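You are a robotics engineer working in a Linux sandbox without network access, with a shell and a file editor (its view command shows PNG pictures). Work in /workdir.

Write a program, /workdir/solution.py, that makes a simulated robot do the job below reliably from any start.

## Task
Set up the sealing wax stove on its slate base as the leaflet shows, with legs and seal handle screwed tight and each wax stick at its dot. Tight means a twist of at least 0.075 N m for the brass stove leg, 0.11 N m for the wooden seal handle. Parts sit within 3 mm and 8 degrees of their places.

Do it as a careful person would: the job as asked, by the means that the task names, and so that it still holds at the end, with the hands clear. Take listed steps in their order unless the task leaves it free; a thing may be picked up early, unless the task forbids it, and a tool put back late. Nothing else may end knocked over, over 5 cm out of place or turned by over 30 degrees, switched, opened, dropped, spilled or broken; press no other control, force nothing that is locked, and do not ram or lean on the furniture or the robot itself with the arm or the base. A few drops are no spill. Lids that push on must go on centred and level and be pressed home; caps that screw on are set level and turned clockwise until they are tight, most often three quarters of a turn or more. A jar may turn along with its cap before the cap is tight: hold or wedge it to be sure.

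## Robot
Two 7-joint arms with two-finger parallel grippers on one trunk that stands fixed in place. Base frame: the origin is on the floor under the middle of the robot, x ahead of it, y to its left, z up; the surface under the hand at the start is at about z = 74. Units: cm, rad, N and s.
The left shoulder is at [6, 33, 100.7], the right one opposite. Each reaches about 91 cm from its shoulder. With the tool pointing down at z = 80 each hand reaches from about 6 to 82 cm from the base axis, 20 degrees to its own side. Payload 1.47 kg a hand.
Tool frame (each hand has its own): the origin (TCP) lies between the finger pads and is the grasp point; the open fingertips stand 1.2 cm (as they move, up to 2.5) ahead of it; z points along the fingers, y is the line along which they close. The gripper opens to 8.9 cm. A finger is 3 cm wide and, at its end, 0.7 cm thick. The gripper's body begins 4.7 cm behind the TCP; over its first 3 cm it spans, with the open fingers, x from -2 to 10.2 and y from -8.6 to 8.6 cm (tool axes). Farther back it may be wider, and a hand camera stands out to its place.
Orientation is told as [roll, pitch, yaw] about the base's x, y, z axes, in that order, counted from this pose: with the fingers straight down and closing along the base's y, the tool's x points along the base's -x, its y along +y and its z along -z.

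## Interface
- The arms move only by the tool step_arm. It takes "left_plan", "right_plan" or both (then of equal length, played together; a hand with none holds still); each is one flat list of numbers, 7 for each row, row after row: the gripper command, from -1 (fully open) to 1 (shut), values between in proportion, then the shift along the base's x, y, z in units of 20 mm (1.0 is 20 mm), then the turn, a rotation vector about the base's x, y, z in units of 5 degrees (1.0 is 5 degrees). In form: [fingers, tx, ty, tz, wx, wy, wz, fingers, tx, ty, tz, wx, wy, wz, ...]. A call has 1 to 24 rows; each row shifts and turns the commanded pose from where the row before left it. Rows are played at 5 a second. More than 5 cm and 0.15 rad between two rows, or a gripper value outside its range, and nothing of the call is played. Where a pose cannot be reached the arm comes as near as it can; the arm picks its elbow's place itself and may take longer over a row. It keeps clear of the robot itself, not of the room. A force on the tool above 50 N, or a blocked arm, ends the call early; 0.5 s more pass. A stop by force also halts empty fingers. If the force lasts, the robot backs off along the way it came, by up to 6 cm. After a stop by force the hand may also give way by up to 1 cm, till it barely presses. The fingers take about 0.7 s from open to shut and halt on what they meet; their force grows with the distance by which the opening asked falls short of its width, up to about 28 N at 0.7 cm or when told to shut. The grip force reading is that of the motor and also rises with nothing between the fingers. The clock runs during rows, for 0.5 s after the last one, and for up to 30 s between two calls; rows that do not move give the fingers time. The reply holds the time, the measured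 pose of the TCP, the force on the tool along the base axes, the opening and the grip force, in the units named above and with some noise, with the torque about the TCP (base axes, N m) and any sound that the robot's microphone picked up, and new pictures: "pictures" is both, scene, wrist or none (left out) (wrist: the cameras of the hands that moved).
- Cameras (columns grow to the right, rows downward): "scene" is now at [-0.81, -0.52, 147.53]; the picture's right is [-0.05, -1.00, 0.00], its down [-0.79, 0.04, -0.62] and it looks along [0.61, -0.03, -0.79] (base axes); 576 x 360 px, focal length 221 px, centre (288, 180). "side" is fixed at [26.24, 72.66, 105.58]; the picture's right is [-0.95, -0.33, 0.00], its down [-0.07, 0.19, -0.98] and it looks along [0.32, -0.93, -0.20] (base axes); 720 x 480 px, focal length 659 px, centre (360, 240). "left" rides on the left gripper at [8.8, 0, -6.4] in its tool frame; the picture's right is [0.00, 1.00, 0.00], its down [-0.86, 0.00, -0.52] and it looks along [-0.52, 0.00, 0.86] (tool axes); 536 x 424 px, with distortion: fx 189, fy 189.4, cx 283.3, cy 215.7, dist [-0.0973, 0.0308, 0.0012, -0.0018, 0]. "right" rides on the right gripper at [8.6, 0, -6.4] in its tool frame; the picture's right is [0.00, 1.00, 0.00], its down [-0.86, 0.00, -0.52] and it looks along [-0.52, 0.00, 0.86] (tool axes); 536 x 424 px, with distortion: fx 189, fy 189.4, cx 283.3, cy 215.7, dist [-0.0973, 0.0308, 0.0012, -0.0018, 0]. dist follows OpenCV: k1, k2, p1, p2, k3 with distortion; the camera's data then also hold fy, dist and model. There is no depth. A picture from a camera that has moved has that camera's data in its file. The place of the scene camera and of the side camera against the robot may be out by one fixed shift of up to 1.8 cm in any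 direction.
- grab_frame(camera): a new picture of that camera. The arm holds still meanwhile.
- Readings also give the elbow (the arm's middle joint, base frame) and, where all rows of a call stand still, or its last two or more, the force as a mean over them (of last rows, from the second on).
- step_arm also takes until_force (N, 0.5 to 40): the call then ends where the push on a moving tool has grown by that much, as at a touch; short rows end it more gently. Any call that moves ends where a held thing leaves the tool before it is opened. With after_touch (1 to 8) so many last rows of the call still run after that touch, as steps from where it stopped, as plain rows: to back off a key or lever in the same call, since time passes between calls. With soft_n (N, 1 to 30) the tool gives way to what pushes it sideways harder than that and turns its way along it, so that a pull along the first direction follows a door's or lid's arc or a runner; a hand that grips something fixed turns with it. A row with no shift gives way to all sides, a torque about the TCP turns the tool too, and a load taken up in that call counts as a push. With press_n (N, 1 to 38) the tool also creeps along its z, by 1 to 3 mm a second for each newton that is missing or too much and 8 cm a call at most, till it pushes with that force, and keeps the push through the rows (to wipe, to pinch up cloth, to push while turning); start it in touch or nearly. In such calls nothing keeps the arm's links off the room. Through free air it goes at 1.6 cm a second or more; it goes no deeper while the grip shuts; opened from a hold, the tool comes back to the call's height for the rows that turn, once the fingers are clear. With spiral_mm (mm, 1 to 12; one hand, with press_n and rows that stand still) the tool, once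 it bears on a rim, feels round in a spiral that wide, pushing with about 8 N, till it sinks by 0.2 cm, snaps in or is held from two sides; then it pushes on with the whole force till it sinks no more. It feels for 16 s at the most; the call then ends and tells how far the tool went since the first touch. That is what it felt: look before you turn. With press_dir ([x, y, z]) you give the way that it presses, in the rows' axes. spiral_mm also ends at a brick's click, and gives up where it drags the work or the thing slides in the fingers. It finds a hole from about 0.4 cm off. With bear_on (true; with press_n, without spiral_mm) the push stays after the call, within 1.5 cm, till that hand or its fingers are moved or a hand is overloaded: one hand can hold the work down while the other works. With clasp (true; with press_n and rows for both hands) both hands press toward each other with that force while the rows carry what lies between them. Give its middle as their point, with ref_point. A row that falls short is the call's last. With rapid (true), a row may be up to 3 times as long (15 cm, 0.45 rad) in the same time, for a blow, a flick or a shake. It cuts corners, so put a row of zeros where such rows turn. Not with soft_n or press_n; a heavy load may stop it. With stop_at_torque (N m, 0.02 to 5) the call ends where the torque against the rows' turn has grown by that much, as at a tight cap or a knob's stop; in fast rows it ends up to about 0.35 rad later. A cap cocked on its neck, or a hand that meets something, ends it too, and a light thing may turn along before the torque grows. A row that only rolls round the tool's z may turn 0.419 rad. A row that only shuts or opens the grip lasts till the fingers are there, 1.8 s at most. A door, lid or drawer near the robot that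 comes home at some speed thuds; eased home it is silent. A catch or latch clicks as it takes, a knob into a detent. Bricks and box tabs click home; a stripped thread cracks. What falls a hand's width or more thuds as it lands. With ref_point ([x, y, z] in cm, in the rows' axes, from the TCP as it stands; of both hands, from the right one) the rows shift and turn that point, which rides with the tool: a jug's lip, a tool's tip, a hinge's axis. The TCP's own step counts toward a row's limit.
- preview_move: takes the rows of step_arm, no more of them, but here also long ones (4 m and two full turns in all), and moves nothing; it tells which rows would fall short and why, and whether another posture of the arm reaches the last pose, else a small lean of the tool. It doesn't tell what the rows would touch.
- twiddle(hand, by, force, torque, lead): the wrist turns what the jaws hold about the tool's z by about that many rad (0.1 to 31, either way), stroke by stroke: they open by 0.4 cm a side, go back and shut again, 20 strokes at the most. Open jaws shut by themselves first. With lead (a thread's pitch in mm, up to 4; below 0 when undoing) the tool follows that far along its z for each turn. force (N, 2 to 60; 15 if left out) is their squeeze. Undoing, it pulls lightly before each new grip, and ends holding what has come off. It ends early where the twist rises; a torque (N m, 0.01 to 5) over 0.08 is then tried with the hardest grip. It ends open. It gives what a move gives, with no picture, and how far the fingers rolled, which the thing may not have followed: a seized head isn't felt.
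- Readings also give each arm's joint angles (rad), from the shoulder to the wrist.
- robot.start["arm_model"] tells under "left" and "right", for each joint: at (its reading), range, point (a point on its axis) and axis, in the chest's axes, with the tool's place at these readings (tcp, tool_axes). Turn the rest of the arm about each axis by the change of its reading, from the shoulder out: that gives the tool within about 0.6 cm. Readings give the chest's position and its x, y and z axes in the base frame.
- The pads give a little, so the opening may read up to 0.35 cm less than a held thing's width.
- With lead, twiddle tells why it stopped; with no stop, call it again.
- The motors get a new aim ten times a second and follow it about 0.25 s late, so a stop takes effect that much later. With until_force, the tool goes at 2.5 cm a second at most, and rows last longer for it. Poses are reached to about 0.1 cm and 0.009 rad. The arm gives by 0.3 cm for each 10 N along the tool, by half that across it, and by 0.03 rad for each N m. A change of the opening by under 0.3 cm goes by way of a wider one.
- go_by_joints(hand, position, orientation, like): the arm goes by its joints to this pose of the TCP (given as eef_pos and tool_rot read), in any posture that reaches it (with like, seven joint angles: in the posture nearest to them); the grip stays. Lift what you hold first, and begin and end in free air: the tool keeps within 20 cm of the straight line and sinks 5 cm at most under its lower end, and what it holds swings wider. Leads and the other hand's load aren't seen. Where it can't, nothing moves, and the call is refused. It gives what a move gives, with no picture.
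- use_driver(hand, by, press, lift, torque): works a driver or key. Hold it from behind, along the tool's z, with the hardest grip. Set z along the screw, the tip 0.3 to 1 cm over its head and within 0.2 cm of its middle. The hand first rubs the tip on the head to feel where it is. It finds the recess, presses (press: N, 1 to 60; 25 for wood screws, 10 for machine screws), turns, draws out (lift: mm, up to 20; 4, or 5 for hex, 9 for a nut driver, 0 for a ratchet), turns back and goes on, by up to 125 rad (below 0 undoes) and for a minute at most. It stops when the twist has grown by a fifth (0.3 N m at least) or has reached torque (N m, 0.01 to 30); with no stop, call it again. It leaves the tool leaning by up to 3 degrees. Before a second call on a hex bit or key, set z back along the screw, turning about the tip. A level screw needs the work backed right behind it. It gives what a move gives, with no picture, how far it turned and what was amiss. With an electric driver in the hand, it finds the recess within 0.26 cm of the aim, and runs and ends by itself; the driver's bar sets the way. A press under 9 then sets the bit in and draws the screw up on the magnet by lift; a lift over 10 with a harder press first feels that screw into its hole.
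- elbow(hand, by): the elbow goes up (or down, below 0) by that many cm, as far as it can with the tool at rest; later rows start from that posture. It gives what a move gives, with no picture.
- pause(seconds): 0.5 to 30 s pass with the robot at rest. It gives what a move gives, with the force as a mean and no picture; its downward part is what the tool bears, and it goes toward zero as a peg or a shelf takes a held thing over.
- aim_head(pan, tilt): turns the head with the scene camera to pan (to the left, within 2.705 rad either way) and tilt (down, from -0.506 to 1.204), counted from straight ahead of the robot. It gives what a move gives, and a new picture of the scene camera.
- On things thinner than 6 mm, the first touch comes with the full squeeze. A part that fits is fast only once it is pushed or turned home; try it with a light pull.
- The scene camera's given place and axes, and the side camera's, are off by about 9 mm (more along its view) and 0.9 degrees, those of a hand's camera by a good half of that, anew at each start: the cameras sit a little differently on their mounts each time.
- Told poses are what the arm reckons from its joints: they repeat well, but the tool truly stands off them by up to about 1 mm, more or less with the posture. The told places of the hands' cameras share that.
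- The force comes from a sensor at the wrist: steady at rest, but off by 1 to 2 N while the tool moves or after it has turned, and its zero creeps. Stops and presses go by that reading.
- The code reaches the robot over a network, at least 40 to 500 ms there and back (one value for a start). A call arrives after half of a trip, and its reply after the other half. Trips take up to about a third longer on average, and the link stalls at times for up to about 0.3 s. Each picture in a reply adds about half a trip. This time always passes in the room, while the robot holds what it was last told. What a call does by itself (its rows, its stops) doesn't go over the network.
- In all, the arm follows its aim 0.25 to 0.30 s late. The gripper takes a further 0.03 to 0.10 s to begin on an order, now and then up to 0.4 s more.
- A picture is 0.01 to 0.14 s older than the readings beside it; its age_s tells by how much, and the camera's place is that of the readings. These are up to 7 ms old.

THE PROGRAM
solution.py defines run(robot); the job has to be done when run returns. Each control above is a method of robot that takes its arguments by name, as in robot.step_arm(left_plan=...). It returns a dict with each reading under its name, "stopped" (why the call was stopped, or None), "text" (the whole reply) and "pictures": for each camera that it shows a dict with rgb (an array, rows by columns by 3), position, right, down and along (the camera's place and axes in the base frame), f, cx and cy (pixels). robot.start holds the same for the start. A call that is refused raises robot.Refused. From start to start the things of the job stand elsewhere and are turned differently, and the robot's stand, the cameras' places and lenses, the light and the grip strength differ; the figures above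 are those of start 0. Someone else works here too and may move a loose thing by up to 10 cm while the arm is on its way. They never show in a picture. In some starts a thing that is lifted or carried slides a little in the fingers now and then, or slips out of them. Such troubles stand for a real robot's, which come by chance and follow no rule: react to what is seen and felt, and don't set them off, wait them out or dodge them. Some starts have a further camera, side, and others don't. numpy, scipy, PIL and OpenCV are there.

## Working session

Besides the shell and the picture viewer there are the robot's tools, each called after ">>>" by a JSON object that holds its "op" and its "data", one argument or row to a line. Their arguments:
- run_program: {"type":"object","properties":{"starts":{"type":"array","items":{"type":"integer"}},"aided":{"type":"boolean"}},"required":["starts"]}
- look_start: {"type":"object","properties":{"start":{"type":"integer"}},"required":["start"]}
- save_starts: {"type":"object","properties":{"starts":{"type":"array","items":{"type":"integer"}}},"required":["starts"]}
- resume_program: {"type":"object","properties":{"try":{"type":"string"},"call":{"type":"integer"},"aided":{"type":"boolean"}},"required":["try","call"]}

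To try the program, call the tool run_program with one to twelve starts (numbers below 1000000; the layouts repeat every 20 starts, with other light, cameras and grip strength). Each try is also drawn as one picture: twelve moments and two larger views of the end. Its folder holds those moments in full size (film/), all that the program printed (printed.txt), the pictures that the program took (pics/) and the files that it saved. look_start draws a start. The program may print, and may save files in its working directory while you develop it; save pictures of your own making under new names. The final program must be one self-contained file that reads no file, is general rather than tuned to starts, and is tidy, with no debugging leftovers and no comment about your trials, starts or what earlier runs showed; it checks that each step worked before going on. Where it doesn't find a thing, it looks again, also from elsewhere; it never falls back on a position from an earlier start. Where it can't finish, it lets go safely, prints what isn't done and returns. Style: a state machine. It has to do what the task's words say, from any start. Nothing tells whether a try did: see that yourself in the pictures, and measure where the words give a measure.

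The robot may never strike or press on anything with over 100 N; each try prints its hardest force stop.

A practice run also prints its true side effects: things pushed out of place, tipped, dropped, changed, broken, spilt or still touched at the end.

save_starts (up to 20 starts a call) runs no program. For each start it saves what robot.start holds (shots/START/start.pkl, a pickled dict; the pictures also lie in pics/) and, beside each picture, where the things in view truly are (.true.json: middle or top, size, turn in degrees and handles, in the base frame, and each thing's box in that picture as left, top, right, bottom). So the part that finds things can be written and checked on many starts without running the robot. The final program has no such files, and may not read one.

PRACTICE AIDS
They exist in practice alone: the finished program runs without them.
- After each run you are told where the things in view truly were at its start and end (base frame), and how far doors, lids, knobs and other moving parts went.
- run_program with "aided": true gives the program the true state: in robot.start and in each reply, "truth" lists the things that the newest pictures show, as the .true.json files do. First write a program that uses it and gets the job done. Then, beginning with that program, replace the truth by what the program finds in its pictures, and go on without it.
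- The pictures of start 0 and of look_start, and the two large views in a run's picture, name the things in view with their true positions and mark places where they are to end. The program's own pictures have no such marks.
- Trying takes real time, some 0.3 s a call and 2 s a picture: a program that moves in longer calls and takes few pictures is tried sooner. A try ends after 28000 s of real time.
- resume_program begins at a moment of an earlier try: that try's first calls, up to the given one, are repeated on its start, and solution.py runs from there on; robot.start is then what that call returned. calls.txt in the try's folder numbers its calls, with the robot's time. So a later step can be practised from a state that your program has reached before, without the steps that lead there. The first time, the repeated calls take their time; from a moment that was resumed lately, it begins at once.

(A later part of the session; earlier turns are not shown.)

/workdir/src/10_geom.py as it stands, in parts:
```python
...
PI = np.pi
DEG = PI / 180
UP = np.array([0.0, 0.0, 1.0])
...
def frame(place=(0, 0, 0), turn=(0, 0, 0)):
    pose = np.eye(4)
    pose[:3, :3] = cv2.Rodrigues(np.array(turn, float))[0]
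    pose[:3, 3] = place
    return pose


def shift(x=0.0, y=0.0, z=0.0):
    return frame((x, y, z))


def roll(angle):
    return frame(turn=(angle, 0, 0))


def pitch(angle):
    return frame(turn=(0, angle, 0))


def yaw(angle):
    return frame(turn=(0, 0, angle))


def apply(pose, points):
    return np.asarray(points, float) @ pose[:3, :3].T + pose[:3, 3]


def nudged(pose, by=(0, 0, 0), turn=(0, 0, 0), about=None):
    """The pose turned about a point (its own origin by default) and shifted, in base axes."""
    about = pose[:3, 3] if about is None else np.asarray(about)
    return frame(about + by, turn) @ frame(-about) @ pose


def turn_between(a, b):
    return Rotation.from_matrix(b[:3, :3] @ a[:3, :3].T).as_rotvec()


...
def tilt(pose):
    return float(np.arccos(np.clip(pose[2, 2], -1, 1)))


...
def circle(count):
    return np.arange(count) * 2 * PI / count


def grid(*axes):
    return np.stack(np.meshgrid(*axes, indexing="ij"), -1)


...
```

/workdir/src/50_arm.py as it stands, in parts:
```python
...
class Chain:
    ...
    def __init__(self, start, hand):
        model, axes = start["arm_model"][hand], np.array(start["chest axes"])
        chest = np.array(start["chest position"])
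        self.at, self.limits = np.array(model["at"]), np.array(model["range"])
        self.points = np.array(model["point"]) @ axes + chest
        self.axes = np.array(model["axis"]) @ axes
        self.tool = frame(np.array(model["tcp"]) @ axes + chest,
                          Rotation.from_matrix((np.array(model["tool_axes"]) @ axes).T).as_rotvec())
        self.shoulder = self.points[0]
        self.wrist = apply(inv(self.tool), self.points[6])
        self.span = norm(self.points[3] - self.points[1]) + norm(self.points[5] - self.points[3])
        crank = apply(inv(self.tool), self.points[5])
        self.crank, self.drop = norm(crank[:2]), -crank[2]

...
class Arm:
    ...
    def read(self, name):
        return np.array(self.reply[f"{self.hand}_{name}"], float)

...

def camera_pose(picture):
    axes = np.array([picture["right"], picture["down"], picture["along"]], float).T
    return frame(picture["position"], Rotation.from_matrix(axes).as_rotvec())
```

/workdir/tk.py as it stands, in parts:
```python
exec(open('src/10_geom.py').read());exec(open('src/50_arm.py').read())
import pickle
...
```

```bash
cd /workdir
cat > src/20_shapes.py <<'E'
# ---------------------------------------------------------------- shapes

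def lathe(profile, stuff, place=np.eye(4), sides=20):
    """The faces of a (radius, height) profile turned about z, with the stuff that they show."""
    angles = circle(sides) + PI / sides
    rings = apply(place, [[(r * np.cos(a), r * np.sin(a), z) for a in angles] for r, z in profile])
    onward = np.roll(rings, -1, axis=1)
    return np.stack([rings[:-1], onward[:-1], onward[1:], rings[1:]], 2).reshape(-1, 4, 3), stuff


def rod(radius, low, high, stuff, place=np.eye(4)):
    return lathe([(0, low), (radius, low), (radius, high), (0, high)], stuff, place)


def hoop(inner, outer, low, high, stuff, place=np.eye(4)):
    return lathe([(inner, low), (outer, low), (outer, high), (inner, high), (inner, low)], stuff, place)


def block(length, width, low, high, stuff, place=np.eye(4)):
    stretch = np.diag([length / np.sqrt(2), width / np.sqrt(2), 1, 1])
    return lathe([(0, low), (1, low), (1, high), (0, high)], stuff, place @ stretch, 4)


class Shape:
    """A thing's surface. Pieces without stuff take up room, but are not looked for in pictures."""

    def __init__(self, *pieces, spacing=0.25):
        self.corners = np.unique(np.concatenate([quads for quads, _ in pieces]).reshape(-1, 3).round(4), axis=0)
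        cloud = np.concatenate([self.sprinkle(quad, spacing) for quads, _ in pieces for quad in quads])
        self.cloud = cloud[np.unique((cloud / spacing * 1.5).round(), axis=0, return_index=True)[1]]
        self.middle = self.cloud.mean(0)
        shown = [(quad, stuff, number) for number, (quads, stuff) in enumerate(pieces) if stuff for quad in quads]
        if not shown:
            return
        self.faces = np.array([quad for quad, _, _ in shown])
        self.stuff = np.array([STUFFS.index(stuff) for _, stuff, _ in shown])
        self.centres = self.faces.mean(1)
        self.normals = np.cross(self.faces[:, 2] - self.faces[:, 0], self.faces[:, 3] - self.faces[:, 1])
        sharing = {}
        for face, (quad, _, number) in enumerate(shown):
            ends = [tuple(corner) for corner in quad.round(4)]
            for a, b in zip(ends, ends[1:] + ends[:1]):
                if a != b:
                    sharing.setdefault((number, *sorted((a, b))), []).append(face)
        self.edges = np.array([key[1:] for key in sharing])
        self.neighbours = np.array([(faces + [-1])[:2] for faces in sharing.values()])

    @staticmethod
    def sprinkle(quad, spacing):
        a, b, c, d = quad
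        u = np.linspace(0, 1, int(max(norm(b - a), norm(c - d)) / spacing) + 2)[:, None, None]
        v = np.linspace(0, 1, int(norm(d - a) / spacing) + 2)[None, :, None]
        return ((a + (b - a) * u) * (1 - v) + (d + (c - d) * u) * v).reshape(-1, 3)


E
cat > src/15_colours.py <<'E'
# ---------------------------------------------------------------- colours

BOARD_COLOUR = np.array([200, 160, 110], np.float32)
PALETTE = {
    "wood": [(200, 160, 110), (150, 115, 75), (95, 68, 42)],
    "grey": [(150, 155, 142), (105, 103, 100), (70, 68, 65)],
    "black": [(30, 28, 26)],
    "white": [(235, 230, 210)],
    "brass": [(165, 115, 30), (250, 225, 95), (100, 65, 12), (200, 150, 55)],
    "copper": [(150, 75, 38), (235, 140, 80), (90, 40, 20)],
    "rosewood": [(95, 45, 35), (55, 25, 20), (130, 80, 70)],
    "red": [(160, 35, 35), (220, 80, 80)],
    "green": [(45, 110, 55), (95, 180, 105)],
}
STUFFS = list(PALETTE)


def tint(rgb):
    """Colours in a space where a step of one is about the spread of one stuff's looks."""
    red, green, blue = np.moveaxis(np.asarray(rgb, np.float32) + 6, -1, 0)
    return np.stack([(red - green) / (red + green) / 0.035, (green - blue) / (green + blue) / 0.05,
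                     np.log(red + green + blue) / 0.22], -1)


def likelihoods(rgb):
    """For each pixel, how likely each stuff is."""
    tints = tint(rgb)
    layers = [np.max([(1 + ((tints - sample) ** 2).sum(-1) / 6) ** -5 for sample in tint(samples)], axis=0)
              for samples in PALETTE.values()]
    return np.array(layers) / np.sum(layers, axis=0)


E
cat > src/25_models.py <<'E'
# Each part has its origin in the middle of its foot, with z upward as it stands on the stove.
THIRDS = [yaw(angle) for angle in circle(3)]
TEA_LIGHT = Shape(rod(1.9, 0, 1.5, None), lathe([(1.85, 1.5), (0, 1.5)], "white", sides=32))
LEG = Shape(lathe([(0, 0), (0.65, 0), (0.65, 3.1), (0.71, 3.1), (0.71, 5), (0.28, 5), (0.28, 5.65), (0.15, 5.8),
                   (0, 5.8)], "brass"))
TRIVET = Shape(hoop(1.4, 1.9, 0, 1.2, "copper"),
               *[hoop(0.35, 0.75, 0, 0.3, "copper", third @ shift(3.4)) for third in THIRDS],
               *[block(1.0, 0.8, 0, 0.3, "copper", third @ shift(2.35)) for third in THIRDS])
SPOON = Shape(lathe([(0, 0), (0.9, 0), (1.3, 0.4), (1.3, 1.05), (1.75, 1.05), (1.75, 1.2), (0, 1.2)], "brass"),
              block(2.4, 0.55, 1.05, 1.2, "brass", shift(-2.9)),
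              rod(0.5, 4.05, 9.65, "rosewood", shift(z=1.15) @ pitch(-PI / 2)))
SEAL = Shape(block(2.4, 2.4, 0, 1.4, "brass"),
             lathe([(0, 1.4), (0.65, 1.4), (0.65, 1.8), (0.36, 1.8), (0.36, 2.6), (0, 2.6)], "brass"))
HANDLE = Shape(rod(0.78, 0, 1.2, "brass"),
               lathe([(0, 1.2), (0.76, 1.2), (0.6, 2.2), (0.6, 2.9), (0.8, 3.8), (1.1, 4.8), (1.23, 5.7), (1.18, 6.3),
                      (0.85, 6.65), (0, 6.7)], "rosewood"))
RED_STICK = Shape(block(1.1, 1.1, 0, 7.5, "red"))
GREEN_STICK = Shape(block(1.1, 1.1, 0, 7.5, "green"))

# The slate and the board have their origins in the middle of their tops, with x away from the robot.
STOVE = shift(0, 2.8)
STUDS = [STOVE @ yaw(angle * DEG) @ shift(3.4) for angle in (30, 270, 150)]
POCKET = shift(0, -5.8)
SOCKETS = [shift(3, -11.2), shift(-3, -11.2)]
DOTS = [shift(3, -9.65), shift(-3, -9.65)]
FORK = shift(0, 11.2)
SLATE_SIZE, BOARD_SIZE = np.array([11, 25.6, 2]), np.array([25, 62, 1.07])
SLATE_ON_BOARD = shift(5.5, 0, SLATE_SIZE[2])
SLATE = Shape(block(*SLATE_SIZE[:2], -SLATE_SIZE[2], 0, None), *[rod(0.3, 0, 1, None, stud) for stud in STUDS],
              rod(0.3, 0, 5.6, None, FORK), block(1.8, 0.7, 5.4, 6.6, None, FORK), spacing=0.4)
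BOARD = Shape(block(*BOARD_SIZE[:2], -BOARD_SIZE[2], 0, None), spacing=0.6)


E
cat > src/30_vision.py <<'E'
# ---------------------------------------------------------------- seeing

def camera_pose(picture):
    axes = np.array([picture["right"], picture["down"], picture["along"]], float).T
    return frame(picture["position"], Rotation.from_matrix(axes).as_rotvec())


def sample(image, pixels):
    return cv2.remap(image, pixels.astype(np.float32), None, cv2.INTER_LINEAR, borderMode=cv2.BORDER_CONSTANT)


class View:
    """A picture with its camera."""

    def __init__(self, picture, mount=np.eye(4)):
        self.rgb = picture["rgb"].astype(np.float32)
        self.told = camera_pose(picture)
        self.pose = self.told @ mount
        self.focal = np.array([picture["f"], picture.get("fy", picture["f"])])
        self.centre = np.array([picture["cx"], picture["cy"]])
        self.distortion = picture.get("dist", np.zeros(5))
        self.free = np.pad(np.ones(np.subtract(self.rgb.shape[:2], 8), np.float32), 4)
        self.stuff = None

    @property
    def eye(self):
        return self.pose[:3, 3]

    def project(self, points):
        local = (np.asarray(points) - self.eye) @ self.pose[:3, :3]
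        x, y = np.clip(np.moveaxis(local[..., :2], -1, 0) / np.maximum(local[..., 2], 0.01), -3, 3)
        k1, k2, p1, p2, k3 = self.distortion
        r = x * x + y * y
        gain = 1 + r * (k1 + r * (k2 + r * k3))
        bent = [x * gain + 2 * p1 * x * y + p2 * (r + 2 * x * x), y * gain + 2 * p2 * x * y + p1 * (r + 2 * y * y)]
        return np.stack(bent, -1) * self.focal + self.centre

    def hide(self, points):
        """Blanks out what lies behind a convex body."""
        hull = cv2.convexHull(self.project(points).round().astype(np.int32))
        cv2.fillConvexPoly(self.free, hull, 0)

    def classify(self, board):
        """Evens out light and colour cast by the board's wood, and tells the stuffs apart."""
        pixels = self.project(apply(board, grid(np.linspace(-12, -1, 12), np.linspace(-30, 30, 61), [0])[:, :, 0]))
        wings = self.project(apply(board, grid(np.linspace(0, 12, 12), np.r_[-30:-14, 15:31], [0])[:, :, 0]))
        pixels = np.concatenate([pixels, wings], 1)
        wood = sample(self.rgb, pixels)[sample(self.free, pixels) == 1]
        gain = BOARD_COLOUR / np.maximum(np.median(wood, axis=0), 20) if len(wood) > 30 else 1
        self.rgb = self.rgb * gain
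        self.stuff = likelihoods(cv2.GaussianBlur(self.rgb, (0, 0), 0.6))


class Silhouette:
    """A shape as a view would show it: which stuff each pixel has, and points on its outline."""
    FINE, BORDER = 3, 6

    def __init__(self, shape, pose, view):
        self.shape, self.pose, self.view = shape, pose, view
        toward = apply(inv(pose), view.eye) - shape.centres
        self.facing = (toward * shape.normals).sum(1) > 0
        order = np.flatnonzero(self.facing)[np.argsort(-norm(toward[self.facing], axis=1))]
        pixels = np.clip(view.project(apply(pose, shape.faces)), -20, np.add(view.free.shape[::-1], 20))
        self.corner = np.floor(pixels.min((0, 1))) - self.BORDER
        self.size = (np.ceil(pixels.max((0, 1))) + self.BORDER - self.corner).astype(int)
        self.labels = np.zeros(self.size[::-1] * self.FINE, np.uint8)
        for quad, stuff in zip((self.fine(pixels[order]) * 16).round().astype(np.int32), shape.stuff[order].tolist()):
            cv2.fillConvexPoly(self.labels, quad, stuff + 1, shift=4)

    def fine(self, pixels):
        return (pixels - self.corner) * self.FINE + self.FINE // 2

    def outline(self):
        shape, view = self.shape, self.view
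        facing = np.append(self.facing, False)[shape.neighbours]
        rim = facing[:, 0] != facing[:, 1]
        faces = shape.neighbours[rim][facing[rim]]
        ends = apply(self.pose, shape.edges[rim])
        lengths = np.minimum(norm(np.diff(view.project(ends), axis=1)[:, 0], axis=1), 300)
        marks = np.arange(0.7, lengths.sum(), 1.5)
        edge = np.searchsorted(np.cumsum(lengths), marks)
        along = ends[edge, 1] - ends[edge, 0]
        points = ends[edge, 1] - along * ((np.cumsum(lengths)[edge] - marks) / lengths[edge])[:, None]
        outline = Outline(view, points, along, points - apply(self.pose, shape.centres[faces[edge]]),
                          shape.stuff[faces[edge]])
        beyond = self.fine(outline.pixels + outline.normals * 0.8).round().astype(int)
        beyond = np.clip(beyond, 0, self.size * self.FINE - 1)
        return outline.only(self.labels[beyond[:, 1], beyond[:, 0]] == 0)

    def agreement(self, margin=0):
        """From 0 to 1, how well the colours agree in and around the shape, for each shift within the margin."""
        labels = self.labels[self.FINE // 2::self.FINE, self.FINE // 2::self.FINE]
        pixels = grid(*[np.arange(-margin, n + margin) for n in self.size]).transpose(1, 0, 2) + self.corner
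        score = np.zeros((2 * margin + 1,) * 2, np.float32)
        for label in np.unique(labels[labels > 0]):
            inside = (labels == label).astype(np.float32)
            around = cv2.dilate(inside, np.ones((9, 9))) * (cv2.dilate(labels, np.ones((3, 3))) == 0)
            weights = (inside - around * inside.sum() / max(around.sum(), 1)) / (labels > 0).sum()
            score += cv2.matchTemplate(sample(self.view.stuff[label - 1], pixels), weights.astype(np.float32),
                                       cv2.TM_CCORR)
        return score


class Outline:
    """Points on a thing's edges, each with the way out of the thing and the stuff on its inner side."""

    def __init__(self, view, points, along, outward, stuff):
        across = np.cross(along, points - view.eye)
        across *= (np.sign((across * outward).sum(1)) / (norm(across, axis=1) + 1e-12))[:, None]
        pixels = view.project(points)
        normals = (view.project(points + 1e-3 * along) - pixels)[:, ::-1] * (1, -1)
        normals /= norm(normals, axis=1, keepdims=True) + 1e-12
        scale = ((view.project(points + 0.01 * across) - pixels) * normals).sum(1, keepdims=True) / 0.01
        self.view, self.points, self.pixels, self.stuff = view, points, pixels, stuff
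        self.normals, self.slopes = normals * np.sign(scale), across * abs(scale)
        if len(points):
            self.only(sample(view.free, pixels[None])[0] == 1)

    def only(self, keep):
        for name in ("points", "pixels", "stuff", "normals", "slopes"):
            setattr(self, name, getattr(self, name)[keep])
        return self

    def misses(self, reach):
        """For each point, how many pixels farther out the picture has the edge, and how clear that edge is."""
        if not len(self.points):
            return np.zeros(0), np.zeros(0)
        steps = np.arange(-reach - 3, reach + 3.1, 0.5)
        lines = self.pixels[:, None] + steps[None, :, None] * self.normals[:, None]
        match = np.zeros(lines.shape[:2])
        for stuff in np.unique(self.stuff):
            match[self.stuff == stuff] = sample(self.view.stuff[stuff], lines[self.stuff == stuff])
        drop = np.clip(-gaussian_filter1d(match, 3, axis=1, order=1, mode="nearest") * 9, 0, 1)
        change = gaussian_filter1d(sample(self.view.rgb, lines), 1.3, axis=1, order=1, mode="nearest")
        edge = norm(change - 0.6 * change.mean(2, keepdims=True), axis=2)
        before, here, after = edge[:, 5:-7], edge[:, 6:-6], edge[:, 7:-5]
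        clear = (drop[:, 6:-6] + 0.1) * here / (here + 1.5) * ((here >= before) & (here > after))
        offsets = steps[6:-6] + 0.25 * (after - before) / np.maximum(2 * here - before - after, 1e-6)
        best = np.arange(len(edge)), (clear * np.exp(-(steps[6:-6] / reach) ** 2)).argmax(1)
        return np.clip(offsets[best], -reach, reach), clear[best]

    def equations(self, reach, about):
        """Weighted equations for the shift, and the turn about a point, that bring the outline onto the edges."""
        misses, clear = self.misses(reach)
        weights = clear / np.sqrt(1 + (misses / (0.25 * reach)) ** 2)
        return np.c_[self.slopes, np.cross(self.points - about, self.slopes)] * weights[:, None], misses * weights


def slab_outline(view, pose, size, stuff):
    """The edges of a slab's top that the view sees against what lies beyond."""
    points, outward = [], []
    for axis, sign in itertools.product((0, 1), (-1, 1)):
        for along in np.arange(0.5, size[1 - axis] - 0.4, size[0] / 25) - size[1 - axis] / 2:
            outward.append(np.eye(3)[axis] * sign)
            points.append(outward[-1] * size[axis] / 2 + np.eye(3)[1 - axis] * along)
    points, outward = apply(pose, points), np.array(outward) @ pose[:3, :3].T
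    far = (((points - view.eye) * outward).sum(1) > 0) & (norm(points - view.eye, axis=1) < 45)
    return Outline(view, points[far], np.cross(outward[far], UP), outward[far], np.full(far.sum(), STUFFS.index(stuff)))


def slate_outlines(view, pose, marks):
    return [slab_outline(view, pose, SLATE_SIZE, "grey"), Silhouette(marks, pose, view).outline()]


def slate_marks(colours):
    """The sockets and dots on the slate's top."""
    return Shape(*[lathe([(0.6 * np.sqrt(2), 0), (0, 0)], "black", socket, 4) for socket in SOCKETS],
                 *[lathe([(0.45, 0), (0, 0)], colour, dot) for colour, dot in zip(colours, DOTS)])


def fit(shape, pose, views, reaches=(6, 6, 4, 3, 2, 2), trust=None):
    """Moves a shape till its outline lies on the edges in the views.

    trust is a matrix of weights that ties the shift and the turn to the given pose.
    """
    start = pose
    for reach in reaches:
        middle = apply(pose, shape.middle)
        rows = [Silhouette(shape, pose, view).outline().equations(reach, middle) for view in views]
        rows.append((np.diag([2, 2, 2, 4, 4, 4]), np.zeros(6)))
        if trust is not None:
            rows.append((trust, trust @ np.r_[apply(start, shape.middle) - middle, turn_between(pose, start)]))
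        step = solve(rows)
        pose = nudged(pose, step[:3], step[3:], middle)
    return pose


def solve(rows):
    return np.linalg.lstsq(np.concatenate([a for a, _ in rows]), np.concatenate([b for _, b in rows]), rcond=None)[0]


def quality(shape, pose, views):
    """From 0 to 1, how much of the outline lies on clear edges of the right stuff."""
    return edge_share([Silhouette(shape, pose, view).outline() for view in views])


def edge_share(outlines):
    misses, clear = np.concatenate([outline.misses(2.5) for outline in outlines], axis=1)
    return float((np.minimum(clear / 0.4, 1) * np.exp(-(misses / 1.2) ** 2)).sum() / max(len(misses), 25))


def find_board(view, height):
    """The rough pose of the wooden board with the grey slate on it and the grey table round it, and a score."""
    cell = 0.5
    spots = grid(np.arange(-15, 15.1, cell), np.arange(-35, 35.1, cell))
    wooden = ((abs(spots) < BOARD_SIZE[:2] / 2).all(-1)
              & (abs(spots - SLATE_ON_BOARD[:2, 3]) > SLATE_SIZE[:2] / 2).any(-1)).astype(np.float32)
    warmth = (view.rgb[..., 0] - view.rgb[..., 2]) / (view.rgb[..., 0] + view.rgb[..., 2] + 30)
    area = grid(np.arange(-45, 45, cell), np.arange(-70, 70, cell), [0])[:, :, 0]
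    found = []
    for angle in np.arange(-30, 31, 1.5) * DEG:
        plane = shift(52, 0, height) @ yaw(angle)
        scores = cv2.matchTemplate(sample(warmth, view.project(apply(plane, area))), wooden, cv2.TM_CCOEFF_NORMED)
        corner = area[np.unravel_index(scores.argmax(), scores.shape)]
        found.append((float(scores.max()), plane @ shift(*(corner[:2] - spots[0, 0]))))
    return max(found, key=lambda entry: entry[0])


def calibrate(views, board, slate, marks):
    """Fits a hand camera's mount together with the poses of the board and the slate."""
    mount = np.zeros(6)
    for reach in (14, 14, 10, 8, 6, 4, 3, 2, 2, 2):
        rows = [(np.eye(13) * 0.5, np.zeros(13))]
        weights = np.array([2, 2, 2, 100, 100, 100])
        rows.append((np.eye(6, 13) * weights[:, None], -mount * weights))
        for view in views:
            view.pose = view.told @ frame(mount[:3], mount[3:])
            things = [(outline, slate, [7, 8, 6, 9], 1.0) for outline in slate_outlines(view, slate, marks)]
            things.append((slab_outline(view, board, BOARD_SIZE, "wood"), board, [10, 11, 6, 12], 0.5))
            for outline, pose, columns, weight in things:
                slopes, misses = outline.equations(reach, pose[:3, 3])
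                about_eye = slopes[:, 3:] + np.cross(pose[:3, 3] - view.eye, slopes[:, :3])
                matrix = np.zeros((len(misses), 13))
                matrix[:, :6] = -np.c_[slopes[:, :3] @ view.pose[:3, :3], about_eye @ view.pose[:3, :3]]
                matrix[:, columns] = slopes[:, [0, 1, 2, 5]]
                rows.append((matrix * weight, misses * weight))
        step = solve(rows)
        mount += step[:6]
        slate = nudged(slate, step[[7, 8, 6]], UP * step[9])
        board = nudged(board, step[[10, 11, 6]], UP * step[12])
    for view in views:
        view.pose = view.told @ frame(mount[:3], mount[3:])
    return frame(mount[:3], mount[3:]), board, slate


E
cat > src/40_gripper.py <<'E'
# ---------------------------------------------------------------- the gripper

FULL_WIDTH = 8.86


def fingertip(width):
    """How far the fingertips stand ahead of the TCP; they swing forward as they shut."""
    return np.sqrt(5.45 ** 2 - (width / 2 - 0.9) ** 2) - 2.9


def gripper_boxes(width):
    """The room that the hand takes up, as the lower and upper corners of boxes in the tool frame."""
    y, tip = width / 2, fingertip(width)
    finger = [(1.5, y, y + 0.7, tip - 4.1, tip), (0.9, y, y + 1.35, tip - 4.1, tip - 0.85),
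              (1.5, y, y + 1.7, tip - 5.5, tip - 4), (1.3, y, y + 3.3, tip - 7.5, tip - 4.9),
              (0.7, y, y + 4.8, -10, tip - 6.3)]
    boxes = [[(-x, near, low), (x, far, high)] for x, a, b, low, high in finger for near, far in ((a, b), (-b, -a))]
    return np.array(boxes + [[(-2.7, -5.3, -8), (2.7, 5.3, -4.7)], [(-6.2, -5.3, -29), (4, 5.3, -8)],
                             [(6.8, -1.7, -10.5), (11, 1.7, -6.3)], [(3, -1, -13), (9, 1, -8.5)]])


def box_points(box, count=2):
    return grid(*np.linspace(box[0], box[1], count).T).reshape(-1, 3)


E
python3 - <<'E'
s=open('src/50_arm.py').read()
i=s.index('def camera_pose');open('src/50_arm.py','w').write(s[:i])
E
cat > dev.py <<'E'
import glob,pickle,time,sys
from PIL import Image
src=''.join(open(f).read() for f in sorted(glob.glob('/workdir/src/*.py')))
open('/tmp/all.py','w').write(src)
exec(compile(src,'/tmp/all.py','exec'))
np.set_printoptions(precision=2,suppress=True,linewidth=200)
def mkview(pic,tool,width,board,mount=np.eye(4)):
    v=View(pic,mount)
    for b in gripper_boxes(width)[:11]: v.hide(apply(tool,box_points(b+[[-.1],[.1]],3)))
    v.classify(board);return v
def things(tr): return (tr['things'] if isinstance(tr,dict) else tr) or []
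def draw(view,items,size=260,half=None):
    os_=[Silhouette(s,p,view).outline() for s,p in items]
    px=view.project(apply(items[0][1],items[0][0].corners));c=(px.max(0)+px.min(0))/2;h=half or (px.max(0)-px.min(0)).max()/2+7
    k=size/(2*h);M=np.array([[k,0,size/2-k*c[0]],[0,k,size/2-k*c[1]]])
    im=cv2.warpAffine(np.clip(view.rgb,0,255).astype(np.uint8),M,(size,size),flags=cv2.INTER_CUBIC)
    for o in os_:
        for q in (o.pixels@M[:,:2].T+M[:,2]): cv2.circle(im,(int(q[0]*16),int(q[1]*16)),10,(0,60,255),-1,cv2.LINE_AA,4)
    return im[::-1,::-1]
def sheet(ims,cols,out='v/a.jpg'):
    ims=list(ims)+[ims[0]*0]*(-len(ims)%cols)
    Image.fromarray(np.vstack([np.hstack(ims[i:i+cols]) for i in range(0,len(ims),cols)])).save(out,quality=92)
E
cat > d1.py <<'E'
from dev import *
marks=slate_marks(['red','green']);out={}
for s in (20,27,28,31,32,37):
    D=pickle.load(open(f'runs/007_start{s}/data.pkl','rb'))
    t=time.time();sc,b0=find_board(View(D[0][4]),75.07);print(s,round(sc,2),b0[:3,3],np.degrees(turn_between(np.eye(4),b0))[2].round(1),round(time.time()-t,1))
    for h in('right','left'):
        t=time.time();vs=[mkview(p,T,w,b0) for tag,c,T,w,p,_ in D if c==h and tag in('survey','cal')]
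        m,b,sl=calibrate(vs,b0,b0@SLATE_ON_BOARD,marks);out[s,h]=(m,b,sl)
        print('  ',h,m[:3,3],np.degrees(turn_between(np.eye(4),m)),b[:3,3],sl[:3,3],np.degrees([turn_between(np.eye(4),x)[2] for x in(b,sl)]),np.array([edge_share(slate_outlines(v,sl,marks)) for v in vs]),np.array([np.median(slab_outline(v,b,BOARD_SIZE,'wood').misses(2)[0]) for v in vs]),round(time.time()-t,1))
pickle.dump(out,open('cal007.pkl','wb'))
E
python3 d1.py
```

```text
20 0.68 [ 57.36 -12.3   75.07] -3.0 0.2
   right [-0.03  0.25 -0.61] [ 0.06 -0.12 -0.  ] [ 57.33 -12.03  75.2 ] [ 62.82 -12.04  77.2 ] [0.01 0.01] [0.93 0.96 0.96 0.97 0.91] [-0.18 -0.16 -0.09 -0.02 -0.11] 0.8
   left [ 0.3   0.44 -0.81] [-0.05  0.51 -0.42] [ 57.17 -11.92  75.18] [ 62.67 -11.95  77.18] [0.02 0.03] [0.97 0.94 0.92 0.96 0.92] [-0.14 -0.07 -0.05 -0.03  0.01] 0.8
27 0.79 [62.   -9.   75.07] 0.0 0.1
   right [ 0.23 -0.51 -0.23] [ 0.03  0.12 -0.16] [62.22 -6.83 75.05] [67.72 -6.84 77.05] [0.05 0.06] [0.94 0.97 0.96 0.97 0.91] [-0.16 -0.09 -0.09 -0.06 -0.12] 0.8
   left [-0.52  0.04 -0.07] [-0.01  0.21 -0.19] [62.18 -6.88 75.06] [67.7  -6.87 77.06] [0.03 0.07] [0.98 0.95 0.89 0.96 0.96] [-0.15 -0.14 -0.27 -0.02 -0.11] 0.8
28 0.76 [62.63  4.72 75.07] -1.5 0.1
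   right [ 0.16 -0.01 -0.58] [ 0.15  0.17 -0.04] [62.16  3.28 75.17] [67.64  3.22 77.17] [0.08 0.07] [0.9  0.93 0.94 0.95 0.87] [-0.12 -0.19  0.09 -0.02 -0.48] 0.8
   left [ 0.13 -0.05 -1.16] [-0.38  0.15 -0.45] [62.18  3.13 75.11] [67.69  3.06 77.11] [0.03 0.03] [0.89 0.94 0.95 0.96 0.92] [-0.16 -0.08  0.25  0.04 -0.08] 0.8
31 0.73 [ 57.05 -17.14  75.07] -1.5 0.1
   right [0.45 0.27 0.55] [-0.3   0.26 -0.33] [ 57.28 -16.78  75.15] [ 62.78 -16.83  77.15] [-0.05 -0.06] [0.9  0.95 0.96 0.98 0.93] [-0.14 -0.22 -0.04 -0.04 -0.13] 0.8
   left [-0.51 -0.14 -1.05] [-0.04 -0.13 -0.37] [ 57.23 -17.03  75.07] [ 62.73 -17.01  77.07] [0.09 0.06] [0.95 0.93 0.92 0.97 0.94] [-0.07 -0.2   0.25 -0.06 -0.07] 0.8
32 0.78 [55.65  2.81 75.07] -3.0 0.1
   right [-0.26 -0.28  0.1 ] [-0.01  0.3  -0.14] [57.18  2.96 75.15] [62.68  2.94 77.15] [-0.06 -0.06] [0.91 0.95 0.96 0.96 0.88] [-0.13 -0.06  0.03  0.   -0.05] 0.8
   left [-0.26 -0.51  1.05] [-0.05 -0.37  0.47] [57.22  2.92 75.22] [62.72  2.93 77.22] [-0.04 -0.07] [0.97 0.95 0.94 0.96 0.94] [-0.09 -0.27 -0.   -0.07 -0.11] 0.8
37 0.81 [40.5   0.5  75.07] 0.0 0.1
   right [-0.35 -0.27 -0.23] [-0.25 -0.44  0.08] [42.11 -2.1  75.04] [47.6   0.16 77.04] [-0.03 -0.07] [0.47 0.48 0.41 0.47 0.32] [-0.14 -0.01  0.   -0.02 -0.06] 0.8
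   left [-0.03 -0.8  -0.01] [-0.23 -0.04  0.24] [42.23 -2.09 75.11] [47.73 -2.06 77.11] [0.07 0.05] [0.93 0.94 0.91 0.95 0.9 ] [ 0.07 -0.14 -0.14  0.06  0.  ] 0.8
```

```bash
cd /workdir; python3 - <<'E'
s=open('src/30_vision.py').read()
s=s.replace("""        for view in views:
            view.pose = view.told @ frame(mount[:3], mount[3:])
            things""","""        if reach > 6:
            rows.append((1e4 * (np.eye(3, 13, 7) - np.eye(3, 13, 10)), np.zeros(3)))
        for view in views:
            view.pose = view.told @ frame(mount[:3], mount[3:])
            things""")
s=s.replace("(14, 14, 10, 8, 6, 4, 3, 2, 2, 2)","(20, 14, 14, 10, 8, 6, 4, 3, 2, 2, 2)")
s=s.replace("self.stuff = likelihoods(cv2.GaussianBlur(self.rgb, (0, 0), 0.6))","self.stuff = likelihoods(cv2.GaussianBlur(self.rgb, (0, 0), 0.6)) * self.free")
s+='''def candidates(kind, views, ground, allowed):
    """Rough poses of a part on a grid of ground points, the likeliest first."""
    shape, stuff = kind.shape, STUFFS.index(kind.stuff)
    patch = shape.faces[shape.stuff == stuff].reshape(-1, 3).mean(0)
    rests = [shift(*-apply(rest, patch)[:2], -apply(rest, shape.corners)[:, 2].min()) @ rest for rest in kind.rests]
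    heat = np.zeros(allowed.shape, np.float32)
    for height in {round(apply(rest, patch)[2], 1) for rest in rests}:
        pixels = [view.project(ground + UP * height) for view in views]
        colour = (sum(sample(view.stuff[stuff], at) for view, at in zip(views, pixels))
                  / (sum(sample(view.free, at) for view, at in zip(views, pixels)) + 0.3))
        heat = np.maximum(heat, (cv2.GaussianBlur(colour, (0, 0), 3) - cv2.GaussianBlur(colour, (0, 0), 12)) * allowed)
    found, faintest = [], max(0.02, 0.15 * heat.max())
    offsets = grid(np.arange(-2.4, 2.5, 0.12), np.arange(-2.4, 2.5, 0.12), [0])[:, :, 0]
    for _ in range(8):
        if heat.max() < faintest:
            break
        seed = ground[np.unravel_index(heat.argmax(), heat.shape)]
        heat[norm((ground - seed)[..., :2], axis=-1) < 2.5] = 0
        scored = [best_shift(shape, frame(seed) @ rest, views, offsets) for rest in rests]
        found += sorted(scored, key=lambda entry: -entry[0])[:4]
    return sorted(found, key=lambda entry: -entry[0])


def best_shift(shape, pose, views, offsets):
    middle = apply(pose, shape.middle)
    total, count = np.zeros(offsets.shape[:2]), 0.3
    for view in views:
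        pixel = view.project(middle)
        if sample(view.free, pixel[None, None])[0, 0] == 1:
            moves = view.project(middle + offsets) - pixel
            margin = int(min(abs(moves).max(), 60)) + 1
            total += sample(Silhouette(shape, pose, view).agreement(margin), moves + margin)
            count += 1
    return total.max() / count, nudged(pose, offsets[np.unravel_index(total.argmax(), total.shape)])


'''
open('src/30_vision.py','w').write(s)
s=open('src/25_models.py').read().replace("1.07","1.1");open('src/25_models.py','w').write(s)
E
python3 d1.py | tail -2
cat > d2.py <<'E'
from dev import *
K=namedtuple('K','shape stuff rests')
def around(n,span,base=np.eye(4)): return [yaw(a*span/360)@base for a in circle(n)]
KS={'tea':K(TEA_LIGHT,'white',[np.eye(4)]),'trivet':K(TRIVET,'copper',around(8,120)),'spoon':K(SPOON,'rosewood',around(36,360,pitch(-.09))),'brass seal':K(SEAL,'brass',around(4,90)),
'handle':K(HANDLE,'rosewood',[np.eye(4)]+around(24,360,pitch(85*DEG))),'leg':K(LEG,'brass',[np.eye(4)]+around(24,360,pitch(PI/2))),'red':K(RED_STICK,'red',around(3,90)+around(12,180,pitch(PI/2)))}
cal=pickle.load(open('cal007.pkl','rb'));res=[]
if __name__=='__main__':
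  for s in (20,27,28,31,32,37):
    D=pickle.load(open(f'runs/007_start{s}/data.pkl','rb'))
    b=cal[s,'left'][1]
    V=[(tag,mkview(p,T,w,cal[s,c][1],cal[s,c][0]),tr,i) for i,(tag,c,T,w,p,tr) in enumerate(D) if i]
    loc=grid(np.arange(-20,24,.25),np.arange(-44,44,.25),[0.])[:,:,0];loc[(abs(loc[...,:2])>BOARD_SIZE[:2]/2).any(-1),2]=-1.1
    allowed=~((loc[...,0]>17)&(abs(loc[...,1])<21));ground=apply(b,loc)
    sv=[v for t,v,_,_ in V if t=='survey']
    for n,k in KS.items():
        t0=time.time();C=candidates(k,sv,ground,allowed)[:6]
        F=[fit(k.shape,p,sv) for _,p in C];Q=[quality(k.shape,p,sv) for p in F]
        cv=[(v,tr,i) for t,v,tr,i in V if n in t];tt=[t for t in things(cv[0][1]) if n in t['name']]
        P=F[int(np.argmax(Q))];mid=(k.shape.corners.max(0)+k.shape.corners.min(0))/2
        P2=fit(k.shape,P,[v for v,_,_ in cv]);tt=min(tt,key=lambda t:norm(apply(P,mid)-t['centre']))
        other=max([q for q,p in zip(Q,F) if norm(p[:3,3]-P[:3,3])>2]+[0])
        B=np.array([round(b[0,3]-2.2)+2.2,round(b[1,3]),75.1]);off=cal[s,D[cv[0][2]][1]][1][:3,3]-B
        print(s,n,f'{C[0][0]:.2f} q{max(Q):.2f}/{other:.2f}',apply(P,mid)-tt['centre'],'close',apply(P2,mid)-tt['centre']-off,f"tilt {tilt(P)/DEG:.0f} {tilt(P2)/DEG:.1f} ({tt['tilt']}) yaw {np.arctan2(P2[1,0],P2[0,0])/DEG:.0f} ({tt['yaw']:.0f}) q{quality(k.shape,P2,[v for v,_,_ in cv]):.2f} {time.time()-t0:.1f}s")
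        res.append((s,n,P2,[i for _,_,i in cv],[draw(v,[(k.shape,P2)],250) for v,_,_ in cv]))
  pickle.dump(res,open('fit007.pkl','wb'))
  sheet([r[4][0] for n in ('tea','trivet','spoon','brass seal','handle') for r in res if r[1]==n],6)
E
python3 d2.py
```

```text
   right [-0.38 -0.36 -0.31] [-0.41 -0.39  0.07] [42.11 -2.12 75.08] [47.62 -2.04 77.08] [-0.02 -0.03] [0.87 0.93 0.93 0.94 0.82] [-0.15  0.02  0.08  0.09  0.16] 0.9
   left [-0.03 -0.8  -0.01] [-0.24 -0.04  0.24] [42.23 -2.09 75.11] [47.73 -2.05 77.11] [0.06 0.05] [0.93 0.94 0.91 0.95 0.9 ] [ 0.07 -0.13 -0.15  0.05  0.01] 0.8
20 tea 0.63 q0.88/0.40 [-0.04 -0.03  0.2 ] close [ 0.03 -0.05 -0.02] tilt 2 3.1 (0) yaw 0 (-86) q0.93 0.2s
20 trivet 0.38 q0.53/0.00 [ 0.66  1.42 -0.15] close [0.64 1.33 0.26] tilt 18 10.4 (15) yaw 97 (-141) q0.56 0.5s
20 spoon 0.34 q0.70/0.00 [-0.05  0.13 -0.12] close [0.04 0.01 0.16] tilt 31 24.7 (28) yaw -110 (-110) q0.87 1.8s
20 brass seal 0.66 q0.86/0.40 [ 0.04 -0.02  0.09] close [ 0.01 -0.01 -0.08] tilt 3 5.6 (0) yaw 9 (-81) q0.91 0.3s
20 handle 0.39 q0.58/0.37 [ 0.05 -0.07  0.03] close [ 0.02 -0.05  0.02] tilt 2 0.3 (0) yaw -9 (-172) q0.58 1.3s
20 leg 0.65 q0.76/0.76 [0.09 0.03 0.04] close [ 0.04 -0.06  0.05] tilt 1 0.4 (0) yaw 20 (-90) q0.86 0.7s
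20 red 0.29 q0.55/0.00 [ 0.1  -0.38  0.06] close [ 0.01 -0.05  0.03] tilt 5 0.1 (0) yaw -0 (-90) q0.57 0.3s
27 tea 0.35 q0.96/0.49 [ 0.13  0.12 -0.02] close [ 0.11 -0.    0.02] tilt 26 25.5 (24) yaw -9 (119) q0.95 0.2s
27 trivet 0.51 q0.59/0.00 [-1.1   1.05  0.13] close [-1.1   0.9   0.34] tilt 4 1.1 (0) yaw 109 (-11) q0.67 0.5s
27 spoon 0.64 q0.80/0.00 [-0.05  0.12  0.02] close [-0.03 -0.01  0.14] tilt 7 8.7 (0) yaw -89 (-90) q0.75 1.7s
27 brass seal 0.73 q0.86/0.53 [ 0.07  0.13 -0.01] close [ 0.02 -0.03  0.01] tilt 3 4.8 (0) yaw 92 (2) q0.95 0.2s
27 handle 0.47 q0.69/0.34 [ 0.06  0.09 -0.07] close [ 0.04 -0.02  0.06] tilt 1 0.3 (0) yaw -6 (-172) q0.56 1.2s
27 leg 0.70 q0.90/0.88 [ 0.    0.31 -0.34] close [-0.02 -0.    0.02] tilt 3 0.3 (0) yaw 9 (-90) q0.94 0.7s
27 red 0.34 q0.56/0.24 [-0.04 -0.15 -0.05] close [-0.01 -0.01  0.02] tilt 5 0.6 (0) yaw 90 (-90) q0.59 0.3s
28 tea 0.64 q0.86/0.48 [-0.04  0.02  0.2 ] close [ 0.03 -0.08 -0.01] tilt 2 1.8 (0) yaw 4 (94) q0.96 0.2s
28 trivet 0.61 q0.58/0.00 [0.07 0.17 0.18] close [ 0.11 -0.05  0.26] tilt 4 4.1 (0) yaw 20 (21) q0.61 0.5s
28 spoon 0.57 q0.77/0.00 [0.15 0.06 0.1 ] close [ 0.1  -0.19  0.07] tilt 6 6.8 (5) yaw 144 (144) q0.81 1.5s
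28 brass seal 0.71 q0.84/0.64 [0.11 0.19 0.15] close [ 0.03 -0.12 -0.03] tilt 5 6.4 (0) yaw 24 (115) q0.84 0.2s
28 handle 0.54 q0.79/0.35 [0.15 0.29 0.31] close [ 0.08 -0.06 -0.06] tilt 94 82.4 (85) yaw -119 (168) q0.81 0.9s
28 leg 0.65 q0.94/0.91 [-0.01  0.11  0.02] close [ 0.01 -0.09  0.01] tilt 1 0.4 (0) yaw -3 (-90) q0.91 0.6s
28 red 0.41 q0.68/0.00 [-0.03 -0.41  0.14] close [ 0.   -0.09  0.06] tilt 9 0.5 (0) yaw 4 (-90) q0.55 0.4s
31 tea 0.63 q0.85/0.34 [ 0.21 -0.03  0.26] close [-0.03  0.04  0.03] tilt 3 2.7 (0) yaw -15 (-46) q0.92 0.1s
31 trivet 0.48 q0.60/0.00 [1.11 1.12 0.  ] close [1.02 1.06 0.32] tilt 6 3.7 (0) yaw 77 (-163) q0.61 0.3s
31 spoon 0.58 q0.67/0.00 [0.05 0.02 0.16] close [ 0.   -0.02  0.04] tilt 7 6.7 (5) yaw -16 (-16) q0.78 1.4s
31 brass seal 0.60 q0.66/0.42 [0.15 0.15 0.27] close [-0.05 -0.03 -0.12] tilt 26 37.1 (33) yaw -6 (-3) q0.85 0.2s
31 handle 0.40 q0.72/0.28 [ 0.05  0.16 -0.  ] close [ 0.01 -0.04  0.01] tilt 1 0.4 (0) yaw -7 (-121) q0.58 0.8s
31 leg 0.67 q0.87/0.81 [ 0.02  0.   -0.2 ] close [-0.02  0.03  0.03] tilt 0 0.1 (0) yaw 6 (-90) q0.93 0.6s
31 red 0.29 q0.56/0.31 [ 0.07 -0.08  0.06] close [ 0.08 -0.06  0.04] tilt 5 1.6 (0) yaw -5 (-90) q0.52 0.3s
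32 tea 0.73 q0.96/0.39 [ 0.01 -0.04  0.04] close [ 0.02  0.04 -0.08] tilt 1 0.8 (0) yaw -2 (-21) q0.96 0.2s
32 trivet 0.48 q0.63/0.00 [ 1.48 -0.15 -0.05] close [ 1.51 -0.07  0.16] tilt 10 14.3 (14) yaw 21 (142) q0.56 0.4s
32 spoon 0.40 q0.65/0.35 [ 0.15 -0.19 -0.15] close [ 0.15 -0.06 -0.01] tilt 15 13.8 (16) yaw 164 (164) q0.72 1.5s
32 brass seal 0.69 q0.91/0.53 [ 0.01 -0.08  0.14] close [-0.03 -0.05 -0.04] tilt 2 3.5 (0) yaw 28 (-152) q0.90 0.2s
32 handle 0.41 q0.73/0.25 [-0.05 -0.14 -0.06] close [-0.01 -0.04  0.03] tilt 2 0.6 (0) yaw 4 (-88) q0.58 1.0s
32 leg 0.69 q0.93/0.86 [ 0.03 -0.07  0.05] close [0.04 0.03 0.  ] tilt 0 0.1 (0) yaw -12 (-90) q0.87 0.6s
32 red 0.32 q0.63/0.25 [-0.03 -0.75  0.04] close [-0.09 -0.1   0.05] tilt 11 2.5 (0) yaw 7 (-90) q0.51 0.3s
37 tea 0.66 q0.96/0.49 [-0.04 -0.05 -0.04] close [ 0.    0.03 -0.01] tilt 2 2.3 (0) yaw -14 (57) q0.95 0.2s
37 trivet 0.39 q0.53/0.00 [0.04 0.01 0.06] close [0.01 0.04 0.32] tilt 5 0.9 (0) yaw 58 (58) q0.67 0.6s
37 spoon 0.48 q0.78/0.00 [-0.11 -0.14  0.09] close [-0.03  0.01 -0.1 ] tilt 33 29.1 (35) yaw 67 (67) q0.84 1.6s
37 brass seal 0.54 q0.58/0.47 [-0.   -0.08 -0.02] close [0.06 0.03 0.12] tilt 7 21.5 (0) yaw 59 (60) q0.65 0.2s
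37 handle 0.39 q0.64/0.31 [ 0.04 -0.1   0.05] close [-0.02  0.11 -0.  ] tilt 1 0.6 (0) yaw -2 (150) q0.58 1.0s
37 leg 0.64 q0.91/0.90 [ 0.05  0.15 -0.21] close [-0.01  0.04  0.01] tilt 4 0.2 (0) yaw 6 (-90) q0.89 0.5s
37 red 0.32 q0.58/0.00 [-0.05 -0.48 -0.01] close [-0.19  0.01  0.09] tilt 7 4.0 (0) yaw 98 (-90) q0.52 0.3s
```

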